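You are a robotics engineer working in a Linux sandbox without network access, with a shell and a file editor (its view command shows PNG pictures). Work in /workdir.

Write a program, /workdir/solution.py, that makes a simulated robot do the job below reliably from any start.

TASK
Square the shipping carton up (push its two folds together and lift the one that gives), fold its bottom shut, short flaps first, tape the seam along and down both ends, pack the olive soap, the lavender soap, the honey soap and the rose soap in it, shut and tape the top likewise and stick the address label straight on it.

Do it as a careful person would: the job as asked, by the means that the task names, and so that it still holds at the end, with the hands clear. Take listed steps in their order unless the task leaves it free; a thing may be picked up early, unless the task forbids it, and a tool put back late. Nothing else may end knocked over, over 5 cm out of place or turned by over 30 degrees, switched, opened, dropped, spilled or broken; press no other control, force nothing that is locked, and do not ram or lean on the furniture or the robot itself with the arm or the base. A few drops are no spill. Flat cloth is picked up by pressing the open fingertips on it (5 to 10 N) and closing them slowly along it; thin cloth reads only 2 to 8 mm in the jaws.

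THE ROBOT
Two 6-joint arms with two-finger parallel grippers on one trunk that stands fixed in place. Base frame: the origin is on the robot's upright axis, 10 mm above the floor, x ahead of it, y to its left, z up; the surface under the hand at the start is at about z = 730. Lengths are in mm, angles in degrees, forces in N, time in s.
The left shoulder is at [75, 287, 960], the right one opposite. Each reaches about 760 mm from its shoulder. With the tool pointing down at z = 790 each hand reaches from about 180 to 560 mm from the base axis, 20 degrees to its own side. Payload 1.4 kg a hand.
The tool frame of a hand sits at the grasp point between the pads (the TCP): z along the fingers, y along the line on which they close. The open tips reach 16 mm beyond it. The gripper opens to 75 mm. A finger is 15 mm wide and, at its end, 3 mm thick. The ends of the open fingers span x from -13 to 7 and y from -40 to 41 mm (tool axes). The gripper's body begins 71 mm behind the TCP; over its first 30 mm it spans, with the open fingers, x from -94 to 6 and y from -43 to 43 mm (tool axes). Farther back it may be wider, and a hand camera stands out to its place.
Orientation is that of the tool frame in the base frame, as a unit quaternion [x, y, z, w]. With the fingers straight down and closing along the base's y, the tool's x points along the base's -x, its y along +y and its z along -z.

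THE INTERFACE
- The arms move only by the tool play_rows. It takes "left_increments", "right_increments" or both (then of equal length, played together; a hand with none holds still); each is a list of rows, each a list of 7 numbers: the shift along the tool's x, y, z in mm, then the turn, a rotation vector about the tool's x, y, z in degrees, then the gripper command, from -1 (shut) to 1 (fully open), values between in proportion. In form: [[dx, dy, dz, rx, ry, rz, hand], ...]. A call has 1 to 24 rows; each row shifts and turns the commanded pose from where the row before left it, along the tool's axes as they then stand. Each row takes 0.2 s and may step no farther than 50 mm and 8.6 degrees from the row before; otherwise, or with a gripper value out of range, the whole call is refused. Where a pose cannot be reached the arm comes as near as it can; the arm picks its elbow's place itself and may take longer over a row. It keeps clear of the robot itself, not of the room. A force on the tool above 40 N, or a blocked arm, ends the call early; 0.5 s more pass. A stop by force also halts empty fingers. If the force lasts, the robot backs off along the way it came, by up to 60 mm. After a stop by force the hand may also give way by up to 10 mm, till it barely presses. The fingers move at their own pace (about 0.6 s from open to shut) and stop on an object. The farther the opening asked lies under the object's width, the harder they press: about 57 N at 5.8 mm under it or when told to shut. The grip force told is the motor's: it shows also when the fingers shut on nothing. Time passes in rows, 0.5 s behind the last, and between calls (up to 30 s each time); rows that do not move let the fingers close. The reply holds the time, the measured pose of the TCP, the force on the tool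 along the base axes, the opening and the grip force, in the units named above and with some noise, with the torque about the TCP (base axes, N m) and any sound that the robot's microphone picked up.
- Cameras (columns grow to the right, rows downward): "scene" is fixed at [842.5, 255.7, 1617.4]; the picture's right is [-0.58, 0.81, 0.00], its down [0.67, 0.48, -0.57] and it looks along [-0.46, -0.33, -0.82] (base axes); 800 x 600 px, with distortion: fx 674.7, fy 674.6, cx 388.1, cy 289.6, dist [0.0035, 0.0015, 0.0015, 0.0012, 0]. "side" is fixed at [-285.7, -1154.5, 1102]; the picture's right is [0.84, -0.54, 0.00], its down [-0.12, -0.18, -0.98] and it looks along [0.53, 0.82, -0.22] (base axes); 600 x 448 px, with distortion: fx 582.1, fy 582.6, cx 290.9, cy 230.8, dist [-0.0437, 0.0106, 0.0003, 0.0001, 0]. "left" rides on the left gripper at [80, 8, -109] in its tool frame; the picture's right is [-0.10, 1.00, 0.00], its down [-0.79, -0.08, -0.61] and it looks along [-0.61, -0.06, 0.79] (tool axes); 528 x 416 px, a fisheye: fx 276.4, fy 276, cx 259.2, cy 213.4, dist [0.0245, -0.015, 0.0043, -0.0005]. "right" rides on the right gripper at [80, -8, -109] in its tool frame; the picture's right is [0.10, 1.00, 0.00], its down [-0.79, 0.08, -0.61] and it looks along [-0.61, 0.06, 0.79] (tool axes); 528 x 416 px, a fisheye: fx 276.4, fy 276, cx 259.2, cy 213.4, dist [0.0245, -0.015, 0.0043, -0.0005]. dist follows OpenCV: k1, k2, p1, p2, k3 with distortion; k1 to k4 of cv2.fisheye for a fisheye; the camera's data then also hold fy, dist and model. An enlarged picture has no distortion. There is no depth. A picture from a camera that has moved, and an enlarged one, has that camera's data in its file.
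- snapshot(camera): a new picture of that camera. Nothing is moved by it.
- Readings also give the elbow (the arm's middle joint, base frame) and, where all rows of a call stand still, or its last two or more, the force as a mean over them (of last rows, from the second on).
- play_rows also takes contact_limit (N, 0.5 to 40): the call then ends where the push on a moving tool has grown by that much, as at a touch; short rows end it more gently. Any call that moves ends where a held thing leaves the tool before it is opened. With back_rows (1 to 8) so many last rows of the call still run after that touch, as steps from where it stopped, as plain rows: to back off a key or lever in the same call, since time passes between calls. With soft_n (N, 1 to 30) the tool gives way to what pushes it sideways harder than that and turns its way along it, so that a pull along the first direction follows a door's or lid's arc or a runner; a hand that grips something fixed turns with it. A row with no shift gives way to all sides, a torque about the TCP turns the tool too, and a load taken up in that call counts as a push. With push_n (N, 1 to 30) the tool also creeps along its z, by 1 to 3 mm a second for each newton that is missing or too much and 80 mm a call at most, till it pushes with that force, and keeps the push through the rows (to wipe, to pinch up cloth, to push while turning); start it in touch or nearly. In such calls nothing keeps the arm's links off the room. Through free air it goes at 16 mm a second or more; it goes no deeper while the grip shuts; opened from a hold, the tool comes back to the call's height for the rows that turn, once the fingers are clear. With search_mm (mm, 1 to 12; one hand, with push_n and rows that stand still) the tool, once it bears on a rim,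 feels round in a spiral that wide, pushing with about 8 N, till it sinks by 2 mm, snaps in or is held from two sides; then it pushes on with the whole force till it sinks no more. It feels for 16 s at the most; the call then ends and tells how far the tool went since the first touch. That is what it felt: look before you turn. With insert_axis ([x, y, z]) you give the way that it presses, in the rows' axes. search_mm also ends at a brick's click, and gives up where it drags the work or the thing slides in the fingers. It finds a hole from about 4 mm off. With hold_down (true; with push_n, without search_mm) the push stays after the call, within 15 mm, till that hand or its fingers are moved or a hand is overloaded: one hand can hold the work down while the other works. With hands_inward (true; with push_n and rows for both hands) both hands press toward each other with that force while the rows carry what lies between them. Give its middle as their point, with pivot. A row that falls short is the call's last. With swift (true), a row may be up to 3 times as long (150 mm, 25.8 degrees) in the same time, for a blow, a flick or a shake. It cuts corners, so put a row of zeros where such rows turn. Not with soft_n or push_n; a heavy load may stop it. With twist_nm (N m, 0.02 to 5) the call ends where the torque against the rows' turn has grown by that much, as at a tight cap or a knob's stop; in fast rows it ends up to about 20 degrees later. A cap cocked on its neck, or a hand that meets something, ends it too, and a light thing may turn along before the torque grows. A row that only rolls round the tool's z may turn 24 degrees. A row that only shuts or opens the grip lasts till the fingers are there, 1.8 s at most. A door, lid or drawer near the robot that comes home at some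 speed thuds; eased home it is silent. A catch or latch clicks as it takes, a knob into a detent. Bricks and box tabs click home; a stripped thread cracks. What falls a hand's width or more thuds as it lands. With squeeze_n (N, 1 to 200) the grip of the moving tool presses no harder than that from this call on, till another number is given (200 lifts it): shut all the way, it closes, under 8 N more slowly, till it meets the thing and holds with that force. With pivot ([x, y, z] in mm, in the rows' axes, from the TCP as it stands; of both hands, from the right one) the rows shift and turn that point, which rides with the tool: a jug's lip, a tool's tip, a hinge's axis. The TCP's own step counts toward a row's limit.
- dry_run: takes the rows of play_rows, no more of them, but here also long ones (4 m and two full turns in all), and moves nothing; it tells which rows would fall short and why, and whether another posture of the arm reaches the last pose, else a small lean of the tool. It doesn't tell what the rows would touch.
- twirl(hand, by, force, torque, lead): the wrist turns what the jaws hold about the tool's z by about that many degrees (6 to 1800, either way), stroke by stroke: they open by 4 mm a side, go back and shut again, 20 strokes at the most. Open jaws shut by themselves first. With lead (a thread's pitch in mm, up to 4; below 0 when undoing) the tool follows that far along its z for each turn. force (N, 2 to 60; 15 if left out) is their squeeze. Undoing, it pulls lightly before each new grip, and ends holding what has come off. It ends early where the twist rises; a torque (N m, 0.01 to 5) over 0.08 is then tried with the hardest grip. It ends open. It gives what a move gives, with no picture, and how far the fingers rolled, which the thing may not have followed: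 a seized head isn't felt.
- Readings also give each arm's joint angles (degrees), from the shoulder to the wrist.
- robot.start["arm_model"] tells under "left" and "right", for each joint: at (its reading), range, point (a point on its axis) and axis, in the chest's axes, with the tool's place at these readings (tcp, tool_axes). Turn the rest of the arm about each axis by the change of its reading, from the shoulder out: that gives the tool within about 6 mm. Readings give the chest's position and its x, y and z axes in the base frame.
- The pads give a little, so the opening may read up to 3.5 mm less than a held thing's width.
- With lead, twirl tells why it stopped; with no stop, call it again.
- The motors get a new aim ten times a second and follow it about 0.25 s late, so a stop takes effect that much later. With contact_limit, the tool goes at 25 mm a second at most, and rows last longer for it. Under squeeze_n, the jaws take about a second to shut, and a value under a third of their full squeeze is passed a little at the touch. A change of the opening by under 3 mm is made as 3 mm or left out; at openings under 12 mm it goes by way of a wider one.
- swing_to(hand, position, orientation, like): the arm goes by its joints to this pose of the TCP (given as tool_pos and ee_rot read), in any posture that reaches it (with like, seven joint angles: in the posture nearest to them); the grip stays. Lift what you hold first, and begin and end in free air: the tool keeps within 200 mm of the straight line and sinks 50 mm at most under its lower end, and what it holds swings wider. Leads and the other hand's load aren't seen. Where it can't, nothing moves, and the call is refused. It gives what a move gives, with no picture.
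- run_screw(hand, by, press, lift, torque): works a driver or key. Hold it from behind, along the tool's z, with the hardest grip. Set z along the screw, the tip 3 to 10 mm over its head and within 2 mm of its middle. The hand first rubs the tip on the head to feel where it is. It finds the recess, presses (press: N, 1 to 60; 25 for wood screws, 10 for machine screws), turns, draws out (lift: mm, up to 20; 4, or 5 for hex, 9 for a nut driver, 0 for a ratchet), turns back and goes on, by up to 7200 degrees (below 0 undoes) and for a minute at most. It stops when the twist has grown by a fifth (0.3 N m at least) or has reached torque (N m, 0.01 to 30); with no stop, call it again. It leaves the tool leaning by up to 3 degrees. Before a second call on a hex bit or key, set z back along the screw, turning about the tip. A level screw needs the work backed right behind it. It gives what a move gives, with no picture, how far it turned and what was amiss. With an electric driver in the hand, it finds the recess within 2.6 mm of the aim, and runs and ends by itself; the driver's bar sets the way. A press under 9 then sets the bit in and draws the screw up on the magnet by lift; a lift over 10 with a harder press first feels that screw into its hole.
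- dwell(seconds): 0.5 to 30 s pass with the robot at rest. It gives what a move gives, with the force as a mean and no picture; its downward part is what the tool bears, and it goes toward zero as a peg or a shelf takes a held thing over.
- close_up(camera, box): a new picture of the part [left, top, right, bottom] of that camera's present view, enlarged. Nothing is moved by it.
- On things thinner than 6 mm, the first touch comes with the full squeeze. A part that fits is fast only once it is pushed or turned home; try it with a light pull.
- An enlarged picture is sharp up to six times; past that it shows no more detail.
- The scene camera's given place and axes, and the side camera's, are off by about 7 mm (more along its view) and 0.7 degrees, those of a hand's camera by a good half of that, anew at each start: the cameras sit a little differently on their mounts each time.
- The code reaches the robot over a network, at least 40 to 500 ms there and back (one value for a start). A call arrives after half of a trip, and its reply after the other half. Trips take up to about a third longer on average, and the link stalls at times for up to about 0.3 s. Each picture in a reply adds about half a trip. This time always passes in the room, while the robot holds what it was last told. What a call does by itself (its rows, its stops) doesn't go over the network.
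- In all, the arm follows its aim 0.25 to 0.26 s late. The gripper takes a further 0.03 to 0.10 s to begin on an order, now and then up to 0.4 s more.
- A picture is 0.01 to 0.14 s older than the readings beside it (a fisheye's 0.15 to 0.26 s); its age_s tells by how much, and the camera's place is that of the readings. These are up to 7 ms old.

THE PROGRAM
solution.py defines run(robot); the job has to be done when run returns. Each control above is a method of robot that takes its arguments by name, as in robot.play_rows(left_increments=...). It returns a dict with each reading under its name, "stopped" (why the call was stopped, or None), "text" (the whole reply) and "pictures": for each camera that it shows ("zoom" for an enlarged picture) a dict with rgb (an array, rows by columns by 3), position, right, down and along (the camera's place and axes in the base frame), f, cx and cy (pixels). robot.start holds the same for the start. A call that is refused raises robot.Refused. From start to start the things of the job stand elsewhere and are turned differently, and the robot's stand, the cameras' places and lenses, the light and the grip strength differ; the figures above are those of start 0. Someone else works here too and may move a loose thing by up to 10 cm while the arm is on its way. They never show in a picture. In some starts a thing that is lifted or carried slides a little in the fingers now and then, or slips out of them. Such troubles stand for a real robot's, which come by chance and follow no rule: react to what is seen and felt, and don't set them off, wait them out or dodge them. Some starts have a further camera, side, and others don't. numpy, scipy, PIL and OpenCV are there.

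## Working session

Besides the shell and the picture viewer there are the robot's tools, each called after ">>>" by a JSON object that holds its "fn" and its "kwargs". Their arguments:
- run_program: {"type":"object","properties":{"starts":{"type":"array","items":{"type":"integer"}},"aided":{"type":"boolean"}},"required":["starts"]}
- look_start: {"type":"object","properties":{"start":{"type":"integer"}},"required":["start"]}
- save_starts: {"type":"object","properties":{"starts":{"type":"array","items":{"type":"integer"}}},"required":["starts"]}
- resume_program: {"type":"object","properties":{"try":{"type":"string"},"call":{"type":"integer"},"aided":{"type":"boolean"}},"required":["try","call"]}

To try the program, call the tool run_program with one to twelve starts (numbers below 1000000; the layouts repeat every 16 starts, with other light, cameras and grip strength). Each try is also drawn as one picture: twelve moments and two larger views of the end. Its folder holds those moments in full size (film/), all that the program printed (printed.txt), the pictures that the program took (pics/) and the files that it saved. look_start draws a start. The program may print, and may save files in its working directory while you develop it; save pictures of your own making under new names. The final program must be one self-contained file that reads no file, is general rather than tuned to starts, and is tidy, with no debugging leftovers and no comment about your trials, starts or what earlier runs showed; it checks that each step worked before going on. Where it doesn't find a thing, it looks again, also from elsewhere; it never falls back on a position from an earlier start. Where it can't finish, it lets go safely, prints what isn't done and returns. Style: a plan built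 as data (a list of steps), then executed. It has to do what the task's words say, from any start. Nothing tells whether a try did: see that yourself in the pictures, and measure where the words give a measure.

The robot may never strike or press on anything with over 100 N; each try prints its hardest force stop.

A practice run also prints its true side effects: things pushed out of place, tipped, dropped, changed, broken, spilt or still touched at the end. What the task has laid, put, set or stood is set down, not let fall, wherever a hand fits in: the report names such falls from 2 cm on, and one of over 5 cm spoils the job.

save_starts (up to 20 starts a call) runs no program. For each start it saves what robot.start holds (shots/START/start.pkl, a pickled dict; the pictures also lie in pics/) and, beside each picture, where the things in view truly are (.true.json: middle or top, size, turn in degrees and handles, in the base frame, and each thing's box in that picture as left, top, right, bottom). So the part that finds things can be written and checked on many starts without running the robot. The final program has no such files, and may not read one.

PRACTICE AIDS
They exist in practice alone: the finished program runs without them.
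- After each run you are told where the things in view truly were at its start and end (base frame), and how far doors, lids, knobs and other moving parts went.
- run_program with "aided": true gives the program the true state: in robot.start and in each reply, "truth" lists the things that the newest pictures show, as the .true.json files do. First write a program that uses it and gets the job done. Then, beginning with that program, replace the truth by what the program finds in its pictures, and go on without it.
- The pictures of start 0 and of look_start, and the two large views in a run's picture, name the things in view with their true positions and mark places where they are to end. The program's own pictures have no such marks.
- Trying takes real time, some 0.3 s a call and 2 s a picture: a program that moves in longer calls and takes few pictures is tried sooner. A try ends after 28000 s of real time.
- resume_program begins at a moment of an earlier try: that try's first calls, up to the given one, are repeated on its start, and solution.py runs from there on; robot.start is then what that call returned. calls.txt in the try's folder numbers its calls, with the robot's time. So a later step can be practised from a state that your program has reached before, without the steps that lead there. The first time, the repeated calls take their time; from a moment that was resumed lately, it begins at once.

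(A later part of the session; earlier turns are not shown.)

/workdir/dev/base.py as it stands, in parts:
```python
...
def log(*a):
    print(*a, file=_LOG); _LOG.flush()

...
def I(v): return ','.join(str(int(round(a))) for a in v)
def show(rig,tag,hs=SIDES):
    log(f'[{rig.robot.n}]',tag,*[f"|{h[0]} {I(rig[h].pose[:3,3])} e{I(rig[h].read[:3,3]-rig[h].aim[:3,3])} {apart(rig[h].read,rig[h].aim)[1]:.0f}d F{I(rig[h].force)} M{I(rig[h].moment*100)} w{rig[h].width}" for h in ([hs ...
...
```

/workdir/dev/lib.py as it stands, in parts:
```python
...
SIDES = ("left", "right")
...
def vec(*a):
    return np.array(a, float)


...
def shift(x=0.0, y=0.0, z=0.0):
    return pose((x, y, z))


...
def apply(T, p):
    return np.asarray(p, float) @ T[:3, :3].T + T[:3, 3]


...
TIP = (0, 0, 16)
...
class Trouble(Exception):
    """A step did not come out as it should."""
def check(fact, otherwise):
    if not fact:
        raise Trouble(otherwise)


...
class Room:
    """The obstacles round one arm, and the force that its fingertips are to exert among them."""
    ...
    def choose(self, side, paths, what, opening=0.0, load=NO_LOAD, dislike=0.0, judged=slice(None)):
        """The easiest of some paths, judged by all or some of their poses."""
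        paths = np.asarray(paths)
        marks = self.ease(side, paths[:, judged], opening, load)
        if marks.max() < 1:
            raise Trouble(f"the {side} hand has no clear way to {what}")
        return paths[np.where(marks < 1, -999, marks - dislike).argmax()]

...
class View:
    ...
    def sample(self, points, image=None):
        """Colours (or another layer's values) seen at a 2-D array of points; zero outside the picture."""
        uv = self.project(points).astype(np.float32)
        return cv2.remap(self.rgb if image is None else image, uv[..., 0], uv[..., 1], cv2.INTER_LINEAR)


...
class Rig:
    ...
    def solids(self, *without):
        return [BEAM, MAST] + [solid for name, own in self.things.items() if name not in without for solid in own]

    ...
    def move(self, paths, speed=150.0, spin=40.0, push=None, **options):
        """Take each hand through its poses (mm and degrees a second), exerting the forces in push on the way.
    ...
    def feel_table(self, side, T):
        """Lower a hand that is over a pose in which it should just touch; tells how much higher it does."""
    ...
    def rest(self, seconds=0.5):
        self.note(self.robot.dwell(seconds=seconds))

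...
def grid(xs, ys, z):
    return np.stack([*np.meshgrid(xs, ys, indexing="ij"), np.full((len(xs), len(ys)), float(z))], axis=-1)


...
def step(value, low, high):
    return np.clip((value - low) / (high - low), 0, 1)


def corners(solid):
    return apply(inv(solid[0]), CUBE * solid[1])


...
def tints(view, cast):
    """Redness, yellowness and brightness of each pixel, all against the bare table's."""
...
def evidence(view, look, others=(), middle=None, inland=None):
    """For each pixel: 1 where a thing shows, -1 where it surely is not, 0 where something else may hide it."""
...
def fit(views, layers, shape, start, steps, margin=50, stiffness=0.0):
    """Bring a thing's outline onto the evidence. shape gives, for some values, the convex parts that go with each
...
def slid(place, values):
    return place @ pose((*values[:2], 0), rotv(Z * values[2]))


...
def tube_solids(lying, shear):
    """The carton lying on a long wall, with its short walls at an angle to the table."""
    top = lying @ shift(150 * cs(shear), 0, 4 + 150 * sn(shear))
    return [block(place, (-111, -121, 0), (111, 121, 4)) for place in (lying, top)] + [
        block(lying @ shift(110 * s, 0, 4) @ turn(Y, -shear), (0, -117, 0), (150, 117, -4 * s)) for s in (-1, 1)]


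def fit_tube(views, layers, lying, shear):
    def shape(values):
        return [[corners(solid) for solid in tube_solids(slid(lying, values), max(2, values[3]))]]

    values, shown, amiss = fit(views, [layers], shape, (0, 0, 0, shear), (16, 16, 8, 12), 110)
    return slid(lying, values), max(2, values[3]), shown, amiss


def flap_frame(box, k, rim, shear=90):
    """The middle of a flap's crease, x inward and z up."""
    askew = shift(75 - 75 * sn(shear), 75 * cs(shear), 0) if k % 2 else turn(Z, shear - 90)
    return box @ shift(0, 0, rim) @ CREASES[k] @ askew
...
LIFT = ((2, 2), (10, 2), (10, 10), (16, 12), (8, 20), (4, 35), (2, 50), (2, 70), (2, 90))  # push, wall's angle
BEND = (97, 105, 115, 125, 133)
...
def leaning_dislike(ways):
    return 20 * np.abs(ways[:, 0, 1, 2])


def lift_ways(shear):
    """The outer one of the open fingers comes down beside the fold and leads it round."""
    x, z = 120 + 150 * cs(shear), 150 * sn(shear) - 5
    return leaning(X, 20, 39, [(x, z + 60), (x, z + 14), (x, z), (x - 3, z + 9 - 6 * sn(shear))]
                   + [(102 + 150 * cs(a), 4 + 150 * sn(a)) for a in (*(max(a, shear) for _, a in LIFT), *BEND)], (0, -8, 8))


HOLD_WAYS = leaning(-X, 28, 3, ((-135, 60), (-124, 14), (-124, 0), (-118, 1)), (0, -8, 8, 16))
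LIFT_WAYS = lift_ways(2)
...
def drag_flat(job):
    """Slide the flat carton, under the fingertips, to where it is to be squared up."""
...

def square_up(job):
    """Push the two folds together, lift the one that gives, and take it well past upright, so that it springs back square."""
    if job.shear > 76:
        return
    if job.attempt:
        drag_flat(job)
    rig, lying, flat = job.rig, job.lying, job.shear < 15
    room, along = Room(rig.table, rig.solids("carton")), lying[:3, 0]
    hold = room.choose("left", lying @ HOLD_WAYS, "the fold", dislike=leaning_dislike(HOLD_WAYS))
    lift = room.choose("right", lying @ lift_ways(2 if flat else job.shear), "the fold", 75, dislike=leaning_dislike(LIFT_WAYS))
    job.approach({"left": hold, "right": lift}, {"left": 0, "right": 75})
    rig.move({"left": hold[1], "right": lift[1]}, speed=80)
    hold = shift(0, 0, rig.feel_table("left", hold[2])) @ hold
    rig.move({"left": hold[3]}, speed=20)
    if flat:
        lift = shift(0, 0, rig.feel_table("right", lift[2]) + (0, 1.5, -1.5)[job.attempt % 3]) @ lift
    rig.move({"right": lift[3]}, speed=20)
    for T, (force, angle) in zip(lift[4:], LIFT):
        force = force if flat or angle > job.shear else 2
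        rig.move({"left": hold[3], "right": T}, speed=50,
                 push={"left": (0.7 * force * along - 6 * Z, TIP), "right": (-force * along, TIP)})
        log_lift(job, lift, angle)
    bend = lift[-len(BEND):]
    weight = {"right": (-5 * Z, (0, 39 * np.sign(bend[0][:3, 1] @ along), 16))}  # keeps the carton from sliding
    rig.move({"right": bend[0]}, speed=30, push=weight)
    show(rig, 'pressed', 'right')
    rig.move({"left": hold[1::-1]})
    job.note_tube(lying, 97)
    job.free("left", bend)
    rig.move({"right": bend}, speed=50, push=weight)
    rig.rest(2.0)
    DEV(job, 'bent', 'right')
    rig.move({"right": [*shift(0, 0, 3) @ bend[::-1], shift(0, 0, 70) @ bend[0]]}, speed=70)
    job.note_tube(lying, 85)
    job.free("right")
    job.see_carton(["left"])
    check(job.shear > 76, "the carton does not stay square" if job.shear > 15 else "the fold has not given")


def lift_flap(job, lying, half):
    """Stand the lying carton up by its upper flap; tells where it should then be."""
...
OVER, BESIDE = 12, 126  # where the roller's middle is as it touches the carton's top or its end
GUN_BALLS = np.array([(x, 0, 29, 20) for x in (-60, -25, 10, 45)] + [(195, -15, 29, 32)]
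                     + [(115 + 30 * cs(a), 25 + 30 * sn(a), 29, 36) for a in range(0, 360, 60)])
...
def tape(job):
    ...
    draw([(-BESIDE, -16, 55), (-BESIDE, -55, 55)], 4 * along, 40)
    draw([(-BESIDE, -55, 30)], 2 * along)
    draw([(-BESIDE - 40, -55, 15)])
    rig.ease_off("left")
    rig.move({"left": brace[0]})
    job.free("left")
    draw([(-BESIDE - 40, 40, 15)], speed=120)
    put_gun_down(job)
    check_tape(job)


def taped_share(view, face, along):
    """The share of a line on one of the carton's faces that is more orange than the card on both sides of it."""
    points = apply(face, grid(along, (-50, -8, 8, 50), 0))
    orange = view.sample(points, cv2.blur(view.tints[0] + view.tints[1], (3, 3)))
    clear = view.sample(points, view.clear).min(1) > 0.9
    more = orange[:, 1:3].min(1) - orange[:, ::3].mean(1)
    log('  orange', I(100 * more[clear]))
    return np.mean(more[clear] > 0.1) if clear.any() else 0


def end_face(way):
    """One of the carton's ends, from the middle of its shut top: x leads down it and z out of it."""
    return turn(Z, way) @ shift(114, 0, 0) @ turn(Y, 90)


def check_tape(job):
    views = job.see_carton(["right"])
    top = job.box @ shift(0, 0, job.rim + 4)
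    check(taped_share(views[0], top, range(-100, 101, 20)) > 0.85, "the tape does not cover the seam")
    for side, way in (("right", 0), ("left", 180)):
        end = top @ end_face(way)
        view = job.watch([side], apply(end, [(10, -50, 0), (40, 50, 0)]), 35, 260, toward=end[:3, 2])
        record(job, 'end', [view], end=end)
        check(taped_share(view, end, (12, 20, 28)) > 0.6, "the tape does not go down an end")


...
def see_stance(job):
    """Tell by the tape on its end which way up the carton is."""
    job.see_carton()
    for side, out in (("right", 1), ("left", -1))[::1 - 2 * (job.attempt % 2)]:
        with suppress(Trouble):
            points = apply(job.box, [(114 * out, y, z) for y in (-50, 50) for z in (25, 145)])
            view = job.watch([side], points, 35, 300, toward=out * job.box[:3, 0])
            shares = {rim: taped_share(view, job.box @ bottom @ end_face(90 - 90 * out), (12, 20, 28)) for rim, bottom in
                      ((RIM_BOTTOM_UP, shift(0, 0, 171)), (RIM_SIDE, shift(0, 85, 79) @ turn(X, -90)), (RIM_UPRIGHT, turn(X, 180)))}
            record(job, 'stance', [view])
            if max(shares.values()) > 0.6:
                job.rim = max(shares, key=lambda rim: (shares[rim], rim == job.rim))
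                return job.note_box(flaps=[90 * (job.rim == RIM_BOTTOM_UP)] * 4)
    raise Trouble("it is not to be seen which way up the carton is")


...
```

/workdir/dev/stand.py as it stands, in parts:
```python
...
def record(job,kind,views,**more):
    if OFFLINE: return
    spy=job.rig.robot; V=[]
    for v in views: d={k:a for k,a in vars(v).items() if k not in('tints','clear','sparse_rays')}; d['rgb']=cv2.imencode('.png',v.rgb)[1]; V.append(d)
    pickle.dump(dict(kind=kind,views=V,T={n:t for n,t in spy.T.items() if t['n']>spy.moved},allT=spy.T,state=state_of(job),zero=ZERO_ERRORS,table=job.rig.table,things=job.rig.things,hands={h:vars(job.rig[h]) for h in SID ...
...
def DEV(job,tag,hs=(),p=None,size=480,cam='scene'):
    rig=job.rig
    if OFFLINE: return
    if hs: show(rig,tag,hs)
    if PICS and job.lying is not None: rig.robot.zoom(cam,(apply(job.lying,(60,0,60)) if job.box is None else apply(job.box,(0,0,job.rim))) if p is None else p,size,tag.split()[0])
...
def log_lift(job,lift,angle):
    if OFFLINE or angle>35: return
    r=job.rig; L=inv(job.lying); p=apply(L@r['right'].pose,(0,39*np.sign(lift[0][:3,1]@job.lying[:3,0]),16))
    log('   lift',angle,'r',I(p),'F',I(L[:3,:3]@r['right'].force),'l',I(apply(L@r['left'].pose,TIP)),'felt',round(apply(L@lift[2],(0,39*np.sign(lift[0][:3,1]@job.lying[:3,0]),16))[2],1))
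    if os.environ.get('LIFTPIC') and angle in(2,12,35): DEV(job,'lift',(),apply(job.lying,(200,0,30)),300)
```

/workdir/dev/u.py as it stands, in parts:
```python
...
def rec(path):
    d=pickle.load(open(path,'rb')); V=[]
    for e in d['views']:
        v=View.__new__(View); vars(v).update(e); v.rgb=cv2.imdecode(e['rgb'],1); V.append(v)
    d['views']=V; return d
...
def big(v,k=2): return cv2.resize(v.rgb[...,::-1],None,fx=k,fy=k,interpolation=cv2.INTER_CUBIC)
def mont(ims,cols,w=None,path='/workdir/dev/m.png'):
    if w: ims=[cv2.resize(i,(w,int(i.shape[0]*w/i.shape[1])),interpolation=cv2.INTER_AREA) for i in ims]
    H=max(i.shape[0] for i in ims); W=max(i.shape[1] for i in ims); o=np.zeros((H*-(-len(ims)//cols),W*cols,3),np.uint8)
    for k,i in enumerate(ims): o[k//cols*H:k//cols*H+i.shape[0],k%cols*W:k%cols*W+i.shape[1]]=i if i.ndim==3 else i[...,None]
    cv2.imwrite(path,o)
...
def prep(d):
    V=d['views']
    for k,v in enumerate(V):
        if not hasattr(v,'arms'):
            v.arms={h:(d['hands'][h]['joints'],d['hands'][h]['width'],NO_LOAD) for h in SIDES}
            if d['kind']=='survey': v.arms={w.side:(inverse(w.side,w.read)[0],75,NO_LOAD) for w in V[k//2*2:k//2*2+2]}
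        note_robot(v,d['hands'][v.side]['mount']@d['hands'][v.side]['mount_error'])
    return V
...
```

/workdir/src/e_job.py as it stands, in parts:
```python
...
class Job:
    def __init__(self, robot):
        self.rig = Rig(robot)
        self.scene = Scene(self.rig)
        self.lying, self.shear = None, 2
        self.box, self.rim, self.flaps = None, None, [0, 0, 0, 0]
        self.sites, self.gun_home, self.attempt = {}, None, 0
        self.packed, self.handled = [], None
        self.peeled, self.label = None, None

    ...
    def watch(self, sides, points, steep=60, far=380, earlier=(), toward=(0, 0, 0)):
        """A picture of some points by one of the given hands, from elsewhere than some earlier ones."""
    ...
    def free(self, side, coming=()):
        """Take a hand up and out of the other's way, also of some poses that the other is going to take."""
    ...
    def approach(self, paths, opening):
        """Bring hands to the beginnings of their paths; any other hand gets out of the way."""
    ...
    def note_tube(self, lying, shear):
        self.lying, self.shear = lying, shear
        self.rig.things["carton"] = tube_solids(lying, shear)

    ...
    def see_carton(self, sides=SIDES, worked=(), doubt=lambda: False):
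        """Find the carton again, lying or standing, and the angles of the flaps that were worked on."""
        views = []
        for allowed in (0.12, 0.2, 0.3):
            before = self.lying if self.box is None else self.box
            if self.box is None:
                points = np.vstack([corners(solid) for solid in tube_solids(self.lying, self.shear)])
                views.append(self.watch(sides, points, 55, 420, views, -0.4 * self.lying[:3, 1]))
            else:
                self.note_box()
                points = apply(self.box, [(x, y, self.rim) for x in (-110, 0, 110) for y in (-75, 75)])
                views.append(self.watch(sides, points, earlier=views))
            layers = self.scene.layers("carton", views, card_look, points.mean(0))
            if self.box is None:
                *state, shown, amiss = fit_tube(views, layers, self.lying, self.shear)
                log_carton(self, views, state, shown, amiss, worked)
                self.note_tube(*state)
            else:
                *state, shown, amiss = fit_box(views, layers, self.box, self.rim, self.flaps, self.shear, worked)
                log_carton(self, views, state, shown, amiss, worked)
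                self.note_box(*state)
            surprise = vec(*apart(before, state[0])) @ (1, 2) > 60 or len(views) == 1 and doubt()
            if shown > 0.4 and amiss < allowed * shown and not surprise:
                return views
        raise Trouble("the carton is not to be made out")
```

```bash
cd /workdir; cat dev/u.py; cat dev/v.py; sed -n '1,/^class Window/p' src/d_see.py; cat /tmp/fakes.txt
```

```text
import sys,os; sys.path.insert(0,'/workdir/dev')
from lib import *
import pickle,glob
np.set_printoptions(precision=1,suppress=True,linewidth=200)
def views(path):
    out=[]
    for d in pickle.load(open(path,'rb')):
        v=View.__new__(View); vars(v).update(d); out.append(v)
    return out
def plan_view(v,F,xr,yr,z,res=0.5,grid=20):
    xs=np.arange(xr[0],xr[1],res); ys=np.arange(yr[1],yr[0],-res)
    G=np.stack([*np.meshgrid(xs,ys),np.full((len(ys),len(xs)),float(z))],-1)
    im=v.sample(apply(F,G))[...,::-1].copy(); o=im.copy()
    if grid:
        for x in range(int(np.ceil(xr[0]/grid))*grid,xr[1],grid):
            u=int(round((x-xr[0])/res)); cv2.line(o,(u,0),(u,9999),(0,255,0) if x else (0,255,255)); cv2.putText(im,str(x),(u+1,10),0,.33,(255,255,255))
        for y in range(int(np.ceil(yr[0]/grid))*grid,yr[1],grid):
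            u=int(round((yr[1]-y)/res)); cv2.line(o,(0,u),(9999,u),(0,255,0) if y else (0,255,255)); cv2.putText(im,str(y),(1,u-1),0,.33,(255,255,255))
    return cv2.addWeighted(im,.75,o,.25,0)
def why(side,P,solids,opening=0,other=None,load=NO_LOAD):
    q,m=inverse(side,np.array(P)); print('q',q,'margin',m)
    print('solids',[Room(0,[s]).clearance(side,q,opening,load).round() for s in solids], 'other',Room(0,[],other).clearance(side,q,opening,load).round())
def rec(path):
    d=pickle.load(open(path,'rb')); V=[]
    for e in d['views']:
        v=View.__new__(View); vars(v).update(e); v.rgb=cv2.imdecode(e['rgb'],1); V.append(v)
    d['views']=V; return d
def wire(im,v,P,col=(0,255,0),k=1,closed=True):
    P=np.asarray(P,float); Q=np.concatenate([np.linspace(a,b,8) for a,b in zip(P,np.roll(P,-1,0) if closed else P[1:])])
    cv2.polylines(im,[(((v.project(Q)+.5)*k-.5)*16).astype(np.int32)],False,col,1,cv2.LINE_AA,4)
def big(v,k=2): return cv2.resize(v.rgb[...,::-1],None,fx=k,fy=k,interpolation=cv2.INTER_CUBIC)
def mont(ims,cols,w=None,path='/workdir/dev/m.png'):
    if w: ims=[cv2.resize(i,(w,int(i.shape[0]*w/i.shape[1])),interpolation=cv2.INTER_AREA) for i in ims]
    H=max(i.shape[0] for i in ims); W=max(i.shape[1] for i in ims); o=np.zeros((H*-(-len(ims)//cols),W*cols,3),np.uint8)
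    for k,i in enumerate(ims): o[k//cols*H:k//cols*H+i.shape[0],k%cols*W:k%cols*W+i.shape[1]]=i if i.ndim==3 else i[...,None]
    cv2.imwrite(path,o)
def tpose(t): return pose(t['centre'],rotv(Z*t['yaw']))
def top(t): s=vec(*t['size'])/2; return apply(tpose(t),[s*(a,b,1) for a,b in ((-1,-1),(1,-1),(1,1),(-1,1))])
import types,time,warnings; warnings.simplefilter('ignore')
def prep(d):
    V=d['views']
    for k,v in enumerate(V):
        if not hasattr(v,'arms'):
            v.arms={h:(d['hands'][h]['joints'],d['hands'][h]['width'],NO_LOAD) for h in SIDES}
            if d['kind']=='survey': v.arms={w.side:(inverse(w.side,w.read)[0],75,NO_LOAD) for w in V[k//2*2:k//2*2+2]}
        note_robot(v,d['hands'][v.side]['mount']@d['hands'][v.side]['mount_error'])
    return V
def truths(d,T=None):
    T=T or d['allT']; o={}
    for n,t in T.items():
        k={'front wall':'carton','red tape gun':'gun','address label':'label','carton leaflet':'leaflet'}.get(n,n.split()[0] if n.endswith('soap') and 'goal' not in n else None)
        if k: o[k]=pose((*(t['handles'][0] if k=='gun' else t['centre'])[:2],d['table']),rotv(Z*(t['yaw']+90*(k in('label','leaflet')))))
    return o
def I(v): return ','.join(str(int(round(a))) for a in v)
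def draw(im,v,solids,col=(0,255,0),k=1):
    for s in solids:
        c=corners(s)
        for f in ((0,1,3,2),(4,5,7,6),(0,1,5,4),(2,3,7,6)): wire(im,v,c[list(f)],col,k)
import lib; lib.log_fit=lib.log=lambda *a:None
"""v.py run n n n... : draw carton records"""
from u import *
ims=[]; run=None
for a in sys.argv[1:]:
    if 'start' in a: run=a; continue
    d=rec(glob.glob(f'/workdir/runs/{run}/rec_{int(a):04d}*')[0]); v=prep(d)[-1]; im=big(v,1); st=d['state']
    if d['kind']=='carton':
        g=d['got']; draw(im,v,tube_solids(*g) if len(g)==2 else card_solids(g[0],st['rim'],g[1],g[2]))
    elif d['kind'] in KINDS: draw(im,v,moved(KINDS[d['kind']].solids,d['place']))
    ims.append(im)
    if os.environ.get('EV'):
        v.tints=tints(v,st['scene']['casts'][v.side]); e=evidence(v,globals()[os.environ['EV']]); ims.append(cv2.cvtColor((127+127*e).astype(np.uint8),cv2.COLOR_GRAY2BGR))
mont(ims,min(len(ims),int(os.environ.get('C',3))),int(os.environ.get('W',500)))


# ---------------------------------------------------------------- seeing

CUBE = np.array(list(product((-1, 1), repeat=3)), float)


def step(value, low, high):
    return np.clip((value - low) / (high - low), 0, 1)


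def corners(solid):
    return apply(inv(solid[0]), CUBE * solid[1])


def moved(solids, place):
    return [(inside @ inv(place), half) for inside, half in solids]


def entry(eye, rays, solids):
    """After how many of their lengths rays first meet one of the solids."""
    first = np.full(rays.shape[:-1], np.inf)
    for inside, half in solids:
        start, along = apply(inside, eye), 1 / (rays @ inside[:3, :3].T + 1e-12)
        near, far = (-start * along - half * np.abs(along)).max(-1), (-start * along + half * np.abs(along)).min(-1)
        first = np.where((near < far) & (far > 0), np.minimum(first, near), first)
    return first


def tints(view, cast):
    """Redness, yellowness and brightness of each pixel, all against the bare table's."""
    light = np.log(cv2.GaussianBlur(view.rgb.astype(np.float32), (0, 0), 0.6) + 10)
    unclipped = step(light.max(-1), 5.58, 5.5)
    red, yellow = (light[..., k] - light[..., k + 1] - cast[k] * unclipped for k in (0, 1))
    table = light[..., 1][(view.clear > 0.9) & (red + yellow < -0.03) & (red < 0.03)]
    return red, yellow, light[..., 1] - (np.percentile(table, 60) if table.size > 500 else 4.8)


def colour_cast(views, table):
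    """By how much a camera shows the table redder and yellower than it is."""
    points = grid(np.arange(400, 650, 8), np.arange(-450, 300, 8), table)
    seen = np.vstack([np.stack([view.sample(points, tint) for tint in tints(view, (0, 0))], -1)
                      [view.sample(points, view.clear) > 0.9] for view in views])
    warmth = seen[:, 0] + seen[:, 1]
    return np.median(seen[warmth < np.percentile(warmth, 15) + 0.08, :2], axis=0) - (-0.04, -0.11)


def card_look(red, yellow, bright):
    shade = np.clip(bright, -0.6, 0)
    return 2 * step(red + yellow + 0.3 * shade, 0.05, 0.28) * step(yellow + 0.1 * shade, 0.02, 0.12) * step(red, -0.05, 0) - 1


def soap_look(red, yellow, bright):
    shade = np.minimum(bright, 0)
    return 2 * np.maximum.reduce([step(red + 0.3 * shade, 0.03, 0.12), step(yellow + 0.3 * shade, 0.02, 0.2),
                                  step(red - yellow, 0.17, 0.27), step(bright, 0.3, 0.6)]) - 1


def paper_look(red, yellow, bright):
    return (2 * step(bright, 0.1, 0.5) - 1) * step(np.maximum(red, yellow), 0.14, 0.07)


def red_look(red, yellow, bright):
    own = step(red - np.abs(yellow), 0.1, 0.35)
    return own - (1 - own) * step(yellow, 0.25, 0.1)


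def roll_look(red, yellow, bright):
    return 2 * np.maximum(step(red + yellow, 0.1, 0.45), step(bright, 0.4, 0.7)) - 1


def table_look(red, yellow, bright):
    return 2 * step(red + yellow, 0.08, -0.06) - 1


def note_robot(view, mount):
    """Mark the pixels that the robot itself does not fill."""
    size = view.rgb.shape[1::-1]
    eye, tool = view.place[:3, 3], view.place @ inv(mount)
    view.sparse_rays = view.rays(grid(np.arange(1.5, size[0], 4), np.arange(1.5, size[1], 4), 0)[..., :2].swapaxes(0, 1))
    joints, width, load = view.arms[OTHER[view.side]]
    centres, radii = bulk(OTHER[view.side], joints + ZERO_ERRORS[OTHER[view.side]], width, load)
    clear = ~hidden(eye, eye + 2000 * view.sparse_rays.reshape(-1, 3), centres, radii + 12)
    clear = clear.reshape(view.sparse_rays.shape[:2]) & np.isinf(entry(eye, view.sparse_rays, [BEAM]))
    clear &= np.isinf(entry(eye, view.sparse_rays, [block(tool, (-100, -92, -220), (14, 92, -61))]))
    clear &= view.sparse_rays @ view.place[:3, 2] > cs(60)
    view.clear = cv2.resize(clear.astype(np.float32), size)
    half = view.arms[view.side][1] / 2
    for s in (-1, 1):
        finger = [(x, s * (half + y), z) for x, thickness, z in (*FINGER, (8, 38, -64)) for y in (0, thickness)]
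        outline = cv2.convexHull(view.project(apply(tool, finger)).astype(np.int32))
        cv2.polylines(cv2.fillConvexPoly(view.clear, outline, 0), [outline], True, 0, int(view.focal[0] / 40))


def evidence(view, look, others=(), middle=None, inland=None):
    """For each pixel: 1 where a thing shows, -1 where it surely is not, 0 where something else may hide it."""
    layer = (look(*view.tints) * view.clear).astype(np.float32)
    eye, rays = view.place[:3, 3], view.sparse_rays
    met = entry(eye, rays, [(inside, half + 3) for inside, half in others])
    seen = np.isinf(met) if middle is None else met > np.linalg.norm(middle - eye)
    plain = np.isinf(met) if inland is None else np.isinf(met) & inland(eye, rays)
    seen, plain = (cv2.resize(mask.astype(np.float32), layer.shape[::-1]) for mask in (seen, plain))
    return seen * np.minimum(layer, layer * (0.3 + 0.7 * plain))


def from_above(views, layers, points):
    """The evidence of several views at a grid of points, the nearer and steeper ones counting more."""
    total, weights = 0, 0.03
    for view, layer in zip(views, layers):
        away = points - view.place[:3, 3]
        weight = 300 * np.abs(away[..., 2]) / (away**2).sum(-1)
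        total, weights = total + weight * view.sample(points, layer), weights + weight * view.sample(points, view.clear)
    return (total / weights).astype(np.float32)


def search(views, shapes, heights, table, area=((100, 1000), (-800, 650)), yaws=range(0, 360, 10), cell=5.0):
    """The pose on the table at which cuts through a thing take in most evidence; shapes pairs layers with solids."""
    reach = int(max(np.linalg.norm(corners(solid)[:, :2], axis=1).max() for _, own in shapes for solid in own) / cell) + 1
    xs, ys = (np.arange(low - reach * cell, high + reach * cell, cell) for low, high in area)
    offsets = cell * np.arange(-reach, reach + 1)
    scores = np.zeros((len(yaws), len(xs), len(ys)))
    for (layers, solids), height in product(shapes, heights):
        seen = from_above(views, layers, grid(xs, ys, table + height))
        for k, yaw in enumerate(yaws):
            cut = step(distance(grid(offsets, offsets, height) @ rotv(Z * yaw), solids), cell / 2, -cell / 2)
            scores[k] += cv2.filter2D(seen, -1, cut, borderType=cv2.BORDER_CONSTANT)
    scores = scores[:, reach:-reach, reach:-reach]
    k, i, j = np.unravel_index(scores.argmax(), scores.shape)
    return pose((xs[i + reach], ys[j + reach], table), rotv(Z * yaws[k]))


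class Window:
L0 robot 962s cpu 38s 
L1 robot 1026s cpu 43s 
```

```bash
cd /workdir/dev; C=2 W=620 python3 v.py 068_start68 382 311 2>&1 | tail -3
```

```text
(no output)
```

View /workdir/dev/m.png

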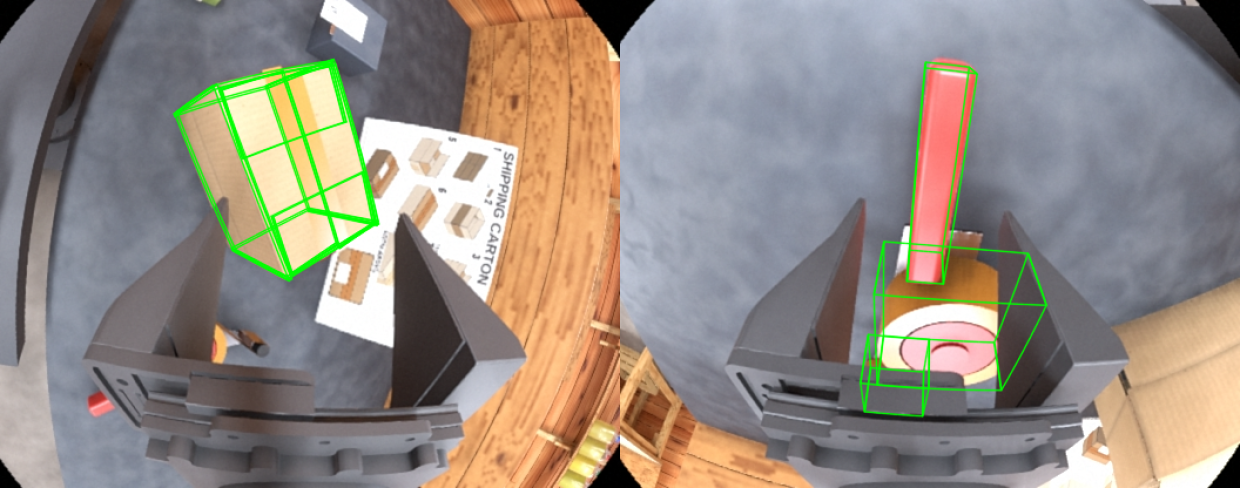

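```bash
cd /workdir; cat src/dd_things.py; cat > dev/t19.py <<'E'
from u import *
ims=[]
for n in (311,326):
    d=rec(glob.glob(f'/workdir/runs/068_start68/rec_{n:04d}*')[0]); v=prep(d)[-1]; st=d['state']
    v.tints=tints(v,st['scene']['casts'][v.side]); ims.append(big(v,1))
    for L in (red_look,roll_look): ims.append(cv2.cvtColor((127+127*evidence(v,L)).astype(np.uint8),cv2.COLOR_GRAY2BGR))
    for p in ((280,100),(268,200),(270,290),(280,235),(275,268)): print([round(float(t[p[1],p[0]]),2) for t in v.tints])
mont(ims,3,330)
E
cd dev; python3 t19.py
```

```text
# ---------------------------------------------------------------- the things on the table
# Each has a frame on the table's top.

HERE = np.eye(4)


def drum(middle, radius, low, high):
    return [block(pose((*middle, 0), rotv(Z * a)), (-radius, -0.26 * radius, low), (radius, 0.26 * radius, high))
            for a in range(0, 180, 30)]


# The flat carton: the origin lies under the middle of its lower long wall, x points to the fold that gives.
FLAT = [block(HERE, (-111, -121, 0), (261, 121, 10))]
# The tape gun: the origin lies under its handle, x points to the roller.
GUN_RED = [block(HERE, (-74, -11.5, 13), (51, 11.5, 45))] + drum((115, 25), 36, 49, 55)
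GUN_ROLL = drum((115, 25), 54, 5, 53)
GUN = [GUN_RED[0], block(HERE, (55, -31, 0), (170, 80, 55)), block(HERE, (170, -46, 0), (233, 14, 55))]
# The label: x runs along it toward the feeder's back; its first 24 mm hang free.
LABEL = [block(HERE, (-45, -30, 74.5), (45, 30, 75.5))]
FEEDER = LABEL + [block(HERE, (-14, -59, 0), (92, 59, 75)), block(HERE, (-22, -50, 70), (-14, 50, 75))]
LEAFLET = [block(turn(Z, way) @ shift(-96, 0, 0) @ turn(Y, 20), (0, -210, 0), (5, 210, 282)) for way in (0, 180)]
SOAP = [block(HERE, (-44, -26.5, 0), (44, 26.5, 33))]
SOAP_ON_SIDE = [block(HERE, (-44, -16.5, 0), (44, 16.5, 53))]
SOAP_HUES = {"olive": 103, "lavender": -64, "honey": 83, "rose": -8}
WALLS = [block(HERE, (-900, 0, -700), (1500, 400, 1500)), block(HERE, (840, -1500, -700), (1500, 0, 1500))]


class Kind:
    """How a rigid thing looks: pairs of a colour and the solids that have it, where to cut them, how they may be turned."""

    def __init__(self, solids, looks, heights, yaws, least=0.35):
        self.solids, self.looks, self.heights, self.yaws = solids, looks, heights, yaws
        self.least = least  # the share of it that has to show


KINDS = {
    "leaflet": Kind(LEAFLET, [(paper_look, LEAFLET[:1])], (10, 70, 130, 190, 250), range(-60, 61, 4), 0.15),
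    "carton": Kind(FLAT, [(card_look, FLAT)], (6,), range(-150, 30, 5)),
    "gun": Kind(GUN, [(red_look, GUN_RED), (roll_look, GUN_ROLL)], (35, 51), range(0, 360, 10)),
    "label": Kind(FEEDER, [(paper_look, LABEL)], (75,), range(-90, 90, 10)),
    **{name: Kind(SOAP, [(soap_look, SOAP)], (8, 28), range(-90, 90, 10)) for name in SOAP_HUES},
}


def soap_hue(views, soap):
    ends = apply(soap, grid((-38, -30, 30, 38), (-16, 0, 16), 26))
    colour = np.zeros(2)
    for view in views:
        sure = view.sample(ends, view.clear) * (view.place[2, 3] - soap[2, 3])**2 / apart(view.place, soap)[0]**3
        colour += [(view.sample(ends, tint) * sure).sum() for tint in view.tints[:2]]
    return heading(colour)


class Scene:
    """Where the things lie, as last seen."""

    def __init__(self, rig):
        self.rig, self.places, self.corner, self.casts = rig, {}, None, {}

    def __getitem__(self, name):
        return self.places[name]

    def note(self, name, place, solids=None):
        self.places[name] = place
        self.rig.things[name] = moved(solids or KINDS[name].solids, place)

    def forget(self, name):
        self.rig.things.pop(name, None)

    def inland(self, points):
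        """How far points lie inside the table's edges."""
        p = apply(inv(self.corner), points)
        return np.minimum.reduce([p[..., 0], 840 - p[..., 0], -p[..., 1], 1390 + p[..., 1]])

    def on_table(self, eye, rays):
        return self.inland(eye + rays * (self.rig.table - eye[2]) / np.minimum(rays[..., 2:], -1e-3)) > 8

    def layers(self, name, views, look, middle=None):
        others = [solid for other, own in self.rig.things.items() if other not in (name, "walls") for solid in own]
        return [evidence(view, look, others, middle, self.on_table) for view in views]

    def find_table(self, views):
        self.casts = {side: colour_cast([view for view in views if view.side == side], self.rig.table) for side in SIDES}
        for view in views:
            view.tints = tints(view, self.casts[view.side])
        self.corner = table_corner(views, self.rig.table, [])
        self.note("walls", self.corner, WALLS)

    def place_of(self, name, views, near):
        kind, where = KINDS[name], {}
        middle = None if near is None else near[:3, 3] + kind.heights[0] * Z
        shapes = [(self.layers(name, views, look, middle), solids) for look, solids in kind.looks]
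        if near is not None:
            where["area"] = np.add.outer(near[:2, 3], (-130, 130))
            place, shown, amiss = settle(views, shapes, near)
        if near is None or shown < 0.6 or amiss > 0.04:
            place, shown, amiss = settle(views, shapes, search(views, shapes, kind.heights, self.rig.table, yaws=kind.yaws, **where))
        if name in SOAP_HUES and amiss > 0.06:
            on_side = settle(views, [(shapes[0][0], SOAP_ON_SIDE)], place)
            place, shown, amiss = on_side if on_side[2] < amiss / 2 else (place, shown, amiss)
        log_fit(self, name, views, near, place, shown, amiss)
        return place if shown > kind.least and amiss < 0.2 * shown else None

    def which_soap(self, hue, sought):
        """Of two soaps that are much alike, it is rather the one that is sought or has not been seen yet."""
        return min(SOAP_HUES, key=lambda name: abs(wrap(SOAP_HUES[name] - hue)) - 25 * (name == sought) - 25 * (name not in self.places))

    def find(self, name, views, near=None):
        """Note where a thing is, anywhere or near a pose; tells whether it was found."""
        for _ in SOAP_HUES:
            place = self.place_of(name, views, near)
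            if place is None:
                break
            found = self.which_soap(soap_hue(views, place), name) if name in SOAP_HUES else name
            self.note(found, place)
            if found == name:
                return True
        return False
[0.66, 0.03, -0.2]
[0.49, -0.02, -0.03]
[0.26, -0.04, 0.19]
[0.42, 0.65, -0.67]
[0.0, 0.0, 0.46]
[0.73, 0.02, -0.19]
[0.57, -0.02, -0.03]
[0.39, -0.05, 0.12]
[0.41, 0.64, -0.62]
[-0.0, 0.0, 0.54]
```

View /workdir/dev/m.png

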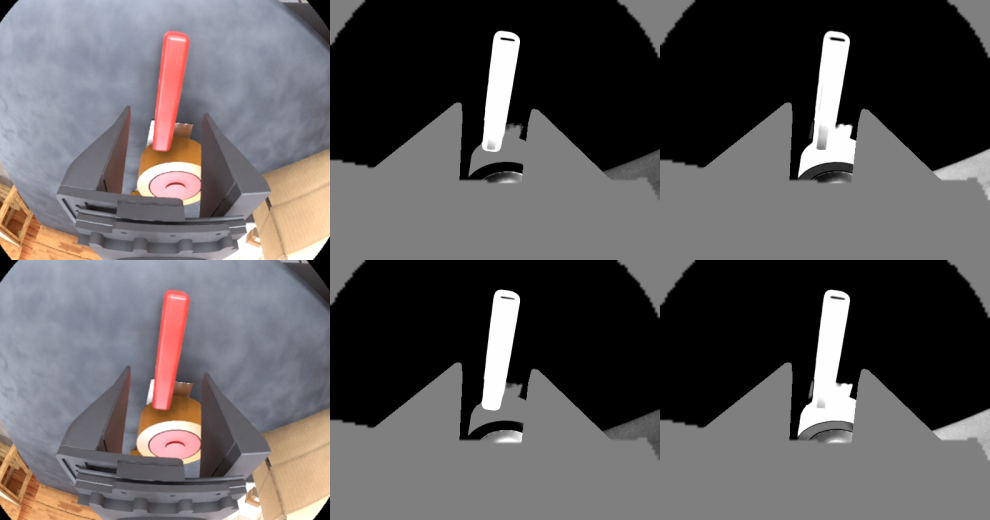

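```bash
cd /workdir; cat > /tmp/e.py <<'E'
import sys; sys.path.insert(0,'dev'); from ed import *
sub('d_see','step(red - np.abs(yellow), 0.1, 0.35)','step(red - np.abs(yellow), 0.08, 0.28)')
sub('d_see','step(bright, 0.4, 0.7)) - 1','step(bright, 0.2, 0.6)) - 1')
fn('g_tape','taped_share','''def taped_share(views, face, along):
    """The share of a line on one of the carton's faces that some view shows more orange than the card on both sides."""
    points, more = apply(face, grid(along, (-50, -8, 8, 50), 0)), -np.inf
    for view in views:
        orange = view.sample(points, cv2.blur(view.tints[0] + view.tints[1], (3, 3)))
        clear = view.sample(points, view.clear).min(1) > 0.9
        more = np.maximum(more, np.where(clear, orange[:, 1:3].min(1) - orange[:, ::3].mean(1), -np.inf))
    log('  orange', I(100 * more[np.isfinite(more)]))
    return np.sum(more > 0.1) / max(np.isfinite(more).sum(), 1)


def shows_tape(job, views, sides, face, along, **sight):
    """Whether tape lies along a line. Glare takes its colour away, so it is also looked at from elsewhere."""
    while len(views) < 4 and taped_share(views, face, along) < 0.85:
        views.append(job.watch(sides, apply(face, [(along[0], -50, 0), (along[-1], 50, 0)]), earlier=views, **sight))
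        record(job, 'tape', views[-1:], end=face)
    return taped_share(views, face, along) > 0.6
''')
sub('g_tape','''0)), -np.inf
    for view in views:
        orange''','''0)), np.full(len(along), -np.inf)
    for view in views:
        orange''')
fn('g_tape','check_tape','''def check_tape(job):
    views = job.see_carton(["right"])
    top = job.box @ shift(0, 0, job.rim + 4)
    check(shows_tape(job, views, SIDES, top, range(-100, 101, 20)), "the tape does not cover the seam")
    for side, way in (("right", 0), ("left", 180)):
        end = top @ end_face(way)
        check(shows_tape(job, [], [side], end, DOWN_END, steep=35, far=260, toward=end[:3, 2]), "the tape does not go down an end")
''')
sub('g_tape','GUN_BALLS = np','DOWN_END = (12, 20, 28)  # how far below the top the tape is looked for\nGUN_BALLS = np')
sub('h_turn','taped_share(view, job.box @ bottom @ end_face(90 - 90 * out), (12, 20, 28))','taped_share([view], job.box @ bottom @ end_face(90 - 90 * out), DOWN_END)')
sub('g_tape',"    log('  orange', I(100 * more[np.isfinite(more)]))\n","    if len(views) and more.min() < 0.2: log('  orange', I(100 * more[np.isfinite(more)]))\n")
fn('de_carton','fit_tube','''def fit_tube(views, layers, lying, shear):
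    """The lying carton's pose and shear, which may be other than expected, and the shares of its outline for and against them."""
    def shape(values):
        return [[corners(solid) for solid in tube_solids(slid(lying, values), max(2, values[3]))]]

    fits = [fit(views, [layers], shape, (0, 0, 0, shear), (16, 16, 8, 12), 110)]
    if fits[0][2] > 0.08:
        fits += [fit(views, [layers], shape, (0, 0, 0, other), (16, 16, 8, 12), 110) for other in (2, 45, 85) if abs(other - shear) > 20]
    values, shown, amiss = min(fits, key=lambda found: found[2] - 0.2 * found[1])
    return slid(lying, values), max(2, values[3]), shown, amiss
''')
fn('eb_square','square_up','''def square_up(job):
    """Push the two folds together, lift the one that gives, and take it well past upright, so that it springs back square."""
    if job.shear > 76:
        return
    if job.attempt:
        drag_flat(job)
    rig, lying, flat = job.rig, job.lying, job.shear < 15
    room, along = Room(rig.table, rig.solids("carton")), lying[:3, 0]
    hold = room.choose("left", lying @ HOLD_WAYS, "the fold", dislike=leaning_dislike(HOLD_WAYS))
    lift = room.choose("right", lying @ lift_ways(2 if flat else job.shear), "the fold", 75, dislike=leaning_dislike(LIFT_WAYS))
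    finger = vec(0, 39 * np.sign(lift[0][:3, 1] @ along), 16)
    job.approach({"left": hold, "right": lift}, {"left": 0, "right": 75})
    rig.move({"left": hold[1], "right": lift[1]}, speed=80)
    hold = shift(0, 0, rig.feel_table("left", hold[2])) @ hold
    rig.move({"left": hold[3]}, speed=20)
    if flat:
        lift = shift(0, 0, rig.feel_table("right", lift[2]) + job.fold_level) @ lift
    rig.move({"right": lift[3]}, speed=20)
    for T, (force, angle) in zip(lift[4:], LIFT):
        force = force if flat or angle > job.shear else 2
        rig.move({"left": hold[3], "right": T}, speed=50,
                 push={"left": (0.7 * force * along - 6 * Z, TIP), "right": (-force * along, TIP)})
        log_lift(job, lift, angle)
        if flat and angle < 12 and (apply(T, finger) - apply(rig["right"].pose, finger)) @ along > 32:
            job.fold_level -= 2.5
            rig.move({"left": hold[0], "right": shift(0, 0, 60) @ T})
            raise Trouble("the finger has slipped over the fold")
    bend = lift[-len(BEND):]
    weight = {"right": (-5 * Z, finger)}  # keeps the carton from sliding
    rig.move({"right": bend[0]}, speed=30, push=weight)
    show(rig, 'pressed', 'right')
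    rig.move({"left": hold[1::-1]})
    job.note_tube(lying, 97)
    job.free("left", bend)
    rig.move({"right": bend}, speed=50, push=weight)
    rig.rest(2.0)
    DEV(job, 'bent', 'right')
    rig.move({"right": [*shift(0, 0, 3) @ bend[::-1], shift(0, 0, 70) @ bend[0]]}, speed=70)
    job.note_tube(lying, 85)
    job.free("right")
    job.see_carton(["left"])
    job.fold_level += 1.5
    check(job.shear > 76, "the carton does not stay square" if job.shear > 15 else "the fold has not given")
''')
sub('e_job','        self.lying, self.shear = None, 2\n','        self.lying, self.shear, self.fold_level = None, 2, 0.0\n')
E
python3 /tmp/e.py; grep -n "self.lying, self.shear" src/e_job.py; awk '/^#12/{p=1} /^#15/{p=0} p' runs/068_start64/log.txt | cut -c1-200;  awk '/^#19/{p=1} p' runs/068_start64/log.txt | cut -c1-200 | head -30; for r in runs/068_*; do grep -m1 -A3 "^#12" $r/log.txt | grep "clasp" | head -1| cut -c1-150; done; ls runs/068_start64/*.png | xargs -n1 basename | tr '\n' ' '
```

```text
14:        self.lying, self.shear, self.fold_level = None, 2, 0.0
119:        self.lying, self.shear = lying, shear
134:                points = np.vstack([corners(solid) for solid in tube_solids(self.lying, self.shear)])
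142:                *state, shown, amiss = fit_tube(views, layers, self.lying, self.shear)
#12 [321] 562s roll the carton onto its side
[327] clasp |l 364,-68,858 e0,14,-21 6d F-4,15,1 M-2,-4,2 w0.0 |r 375,-317,857 e12,-13,-5 4d F1,-13,0 M3,-5,-13 w0.0
  [334] carton r 419,-189,-83 d -2,-6,3 a 90,90,90,90 true 90,90,90,90 sh 87/88 q 87/1
[340] clasp |l 450,-76,913 e0,-7,21 7d F-2,1,8 M-9,7,4 w0.0 |r 464,-293,913 e0,3,18 5d F-4,-4,10 M3,-3,2 w0.0
  [347] carton r 445,-183,-84 d -3,10,-1 a 90,90,90,90 true ?,90,90,90 sh 90/88 q 86/2
  orange 82,80,81
  orange -1,0,0
  orange 0,0,0
TROUBLE [350] the carton has not rolled @roll_box
  [359] carton r 443,-181,-80 d -2,-2,4 a 92,90,92,90 true 90,90,90,90 sh 90/88 q 84/2
[366] clasp |l 464,-51,883 e-3,9,-10 4d F-5,12,0 M-4,-2,5 w0.0 |r 499,-298,880 e8,-17,-15 6d F-2,-9,-1 M-14,0,-5 w0.0
  [373] carton r 459,-186,-81 d 8,-2,0 a 92,90,92,90 true ?,90,90,? sh 90/88 q 81/2
  orange 0
  orange 64,64,65
  orange 2,1,0
#13 [378] 670s stand the carton on its bottom
[385] pinched |r 444,-175,944 e2,0,3 1d F-2,-1,1 M-5,-10,-6 w2.7
  [393] carton r 392,-186,-79 d -11,4,1 a 0,0,0,0 true 0,-0,1,5 sh 90/88 q 84/6
  orange -2,-2,-1
  orange 7,-1,-1
  orange 79,80,77
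#14 [397] 700s bring the carton near the soaps
[403] towed |r 311,-44,922 e1,2,0 1d F-2,-3,-2 M10,6,4 w2.7
  [411] carton r 364,-98,-138 d -1,-2,0 a 0,0,0,0 true 0,-0,1,3 sh 90/88 q 80/4
#19 [610] 1030s bring the carton back before the hands
[616] towed |r 376,-210,898 e-4,-3,-3 2d F1,0,-4 M-12,2,-22 w2.7
  [625] carton r 437,-159,-51 d -2,-2,1 a 0,0,0,0 true 0,-0,1,3 sh 90/88 q 66/15
  [628] carton r 438,-160,-53 d 1,1,-1 a 0,0,0,0 true 0,-0,1,3 sh 90/88 q 67/14
  [631] carton r 439,-160,-53 d 0,0,0 a 0,0,0,0 true 0,-0,1,3 sh 90/88 q 68/11
#20 [632] 1065s fold the first short top flap
  [636] stopped (right hand): the arm was blocked (hand on something outside)
[636] short |r 514,-254,917 e46,-48,90 31d F0,-9,30 M20,15,0 w0.0
  [642] carton r 458,-173,-44 d 23,7,9 a 90,0,0,0 true -4,-0,1,3 sh 90/88 q 55/16
  [646] carton r 427,-138,-50 d -47,4,-7 a -2,0,0,0 true -4,-0,1,3 sh 90/88 q 56/16
  [649] carton r 426,-137,-50 d -1,0,0 a -2,0,0,0 true -4,-0,1,3 sh 90/88 q 58/15
TROUBLE [649] a short flap has not taken its fold @fold_short
  [656] carton r 427,-133,-52 d -3,3,-2 a -2,4,0,2 true -4,-0,1,3 sh 90/88 q 54/8
  [659] carton l 427,-134,-51 d 1,0,0 a 0,6,4,2 true -4,-0,1,3 sh 90/88 q 64/11
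TROUBLE [664] the flap is not in the fingers @fold_short>tow_box>pinch_flap
  [673] carton r 426,-133,-52 d -1,0,0 a -2,2,0,4 true -4,-0,1,5 sh 90/88 q 54/8
  [676] carton l 428,-133,-52 d 1,1,-1 a 0,6,4,2 true -4,-0,1,5 sh 90/88 q 64/11
TROUBLE [681] the flap is not in the fingers @fold_short>tow_box>pinch_flap
  [690] carton r 427,-134,-51 d 0,-2,2 a 0,4,0,4 true -4,-0,1,5 sh 90/88 q 54/8
  [693] carton l 427,-133,-52 d 0,1,-1 a -2,4,2,4 true -4,-0,1,5 sh 90/88 q 63/11
TROUBLE [698] the flap is not in the fingers @fold_short>tow_box>pinch_flap
GAVE UP
[327] clasp |l 364,-68,858 e0,14,-21 6d F-4,15,1 M-2,-4,2 w0.0 |r 375,-317,857 e12,-13,-5 4d F1,-13,0 M3,-5,-13 w0.0
[333] clasp |l 384,-43,850 e0,11,-16 5d F-2,14,1 M-3,0,5 w0.0 |r 389,-296,850 e7,-15,-11 5d F2,-13,-2 M-10,6,-7 w0.0
[316] clasp |l 416,-20,879 e-8,8,-17 5d F-7,12,2 M4,4,7 w0.0 |r 507,-252,881 e12,-15,-12 6d F1,-11,2 M-14,-2,-9 w0.0
[342] clasp |l 388,-51,873 e7,15,-17 6d F-2,13,0 M-4,-2,6 w0.0 |r 420,-300,860 e8,-11,-6 4d F4,-12,-2 M9,-4,-9 w0.0
[288] clasp |l 388,-43,866 e3,10,-14 5d F-4,13,2 M-4,0,5 w0.0 |r 386,-293,858 e17,-22,-14 10d F3,-14,-3 M-14,-9,0 w0.0
[334] clasp |l 319,-51,855 e-7,15,-29 8d F-4,15,0 M-4,0,0 w0.0 |r 363,-296,855 e20,-21,-14 12d F4,-14,0 M5,-7,-16 w0.0
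[305] clasp |l 395,-11,886 e-16,9,-24 7d F-8,10,0 M0,3,3 w0.0 |r 521,-226,887 e18,-14,-12 6d F4,-10,-2 M-11,-4,-14 w0.0
[321] clasp |l 418,-42,856 e5,9,-10 4d F-3,14,1 M-2,0,14 w0.0 |r 416,-293,851 e14,-18,-12 9d F1,-14,-2 M-3,-8,-2 w0.0
[304] clasp |l 321,-101,849 e-8,15,-26 7d F-6,15,0 M-3,-2,3 w0.0 |r 365,-347,847 e15,-14,-11 5d F5,-15,-1 M-7,4,-15 w0.0
000_scene_leave.png 001_scene_bent.png 002_scene_fail.png 003_scene_bent.png 004_scene_pinched.png 005_scene_towed.png 006_scene_short.png 007_scene_short.png 008_scene_wedge.png 009_scene_near55.png 010_scene_both.png 011_scene_roll.png 012_scene_roll.png 013_scene_roll.png 014_scene_clasp.png 015_scene_clasp.png 016_scene_fail.png 017_scene_clasp.png 018_scene_pinched.png 019_scene_towed.png 020_scene_leave.png 021_scene_leave.png 022_scene_leave.png 023_scene_leave.png 024_scene_leave.png 025_scene_leave.png 026_scene_towed.png 027_scene_short.png 028_scene_fail.png 029_scene_fail.png 030_scene_fail.png 031_scene_fail.png film.png 
```

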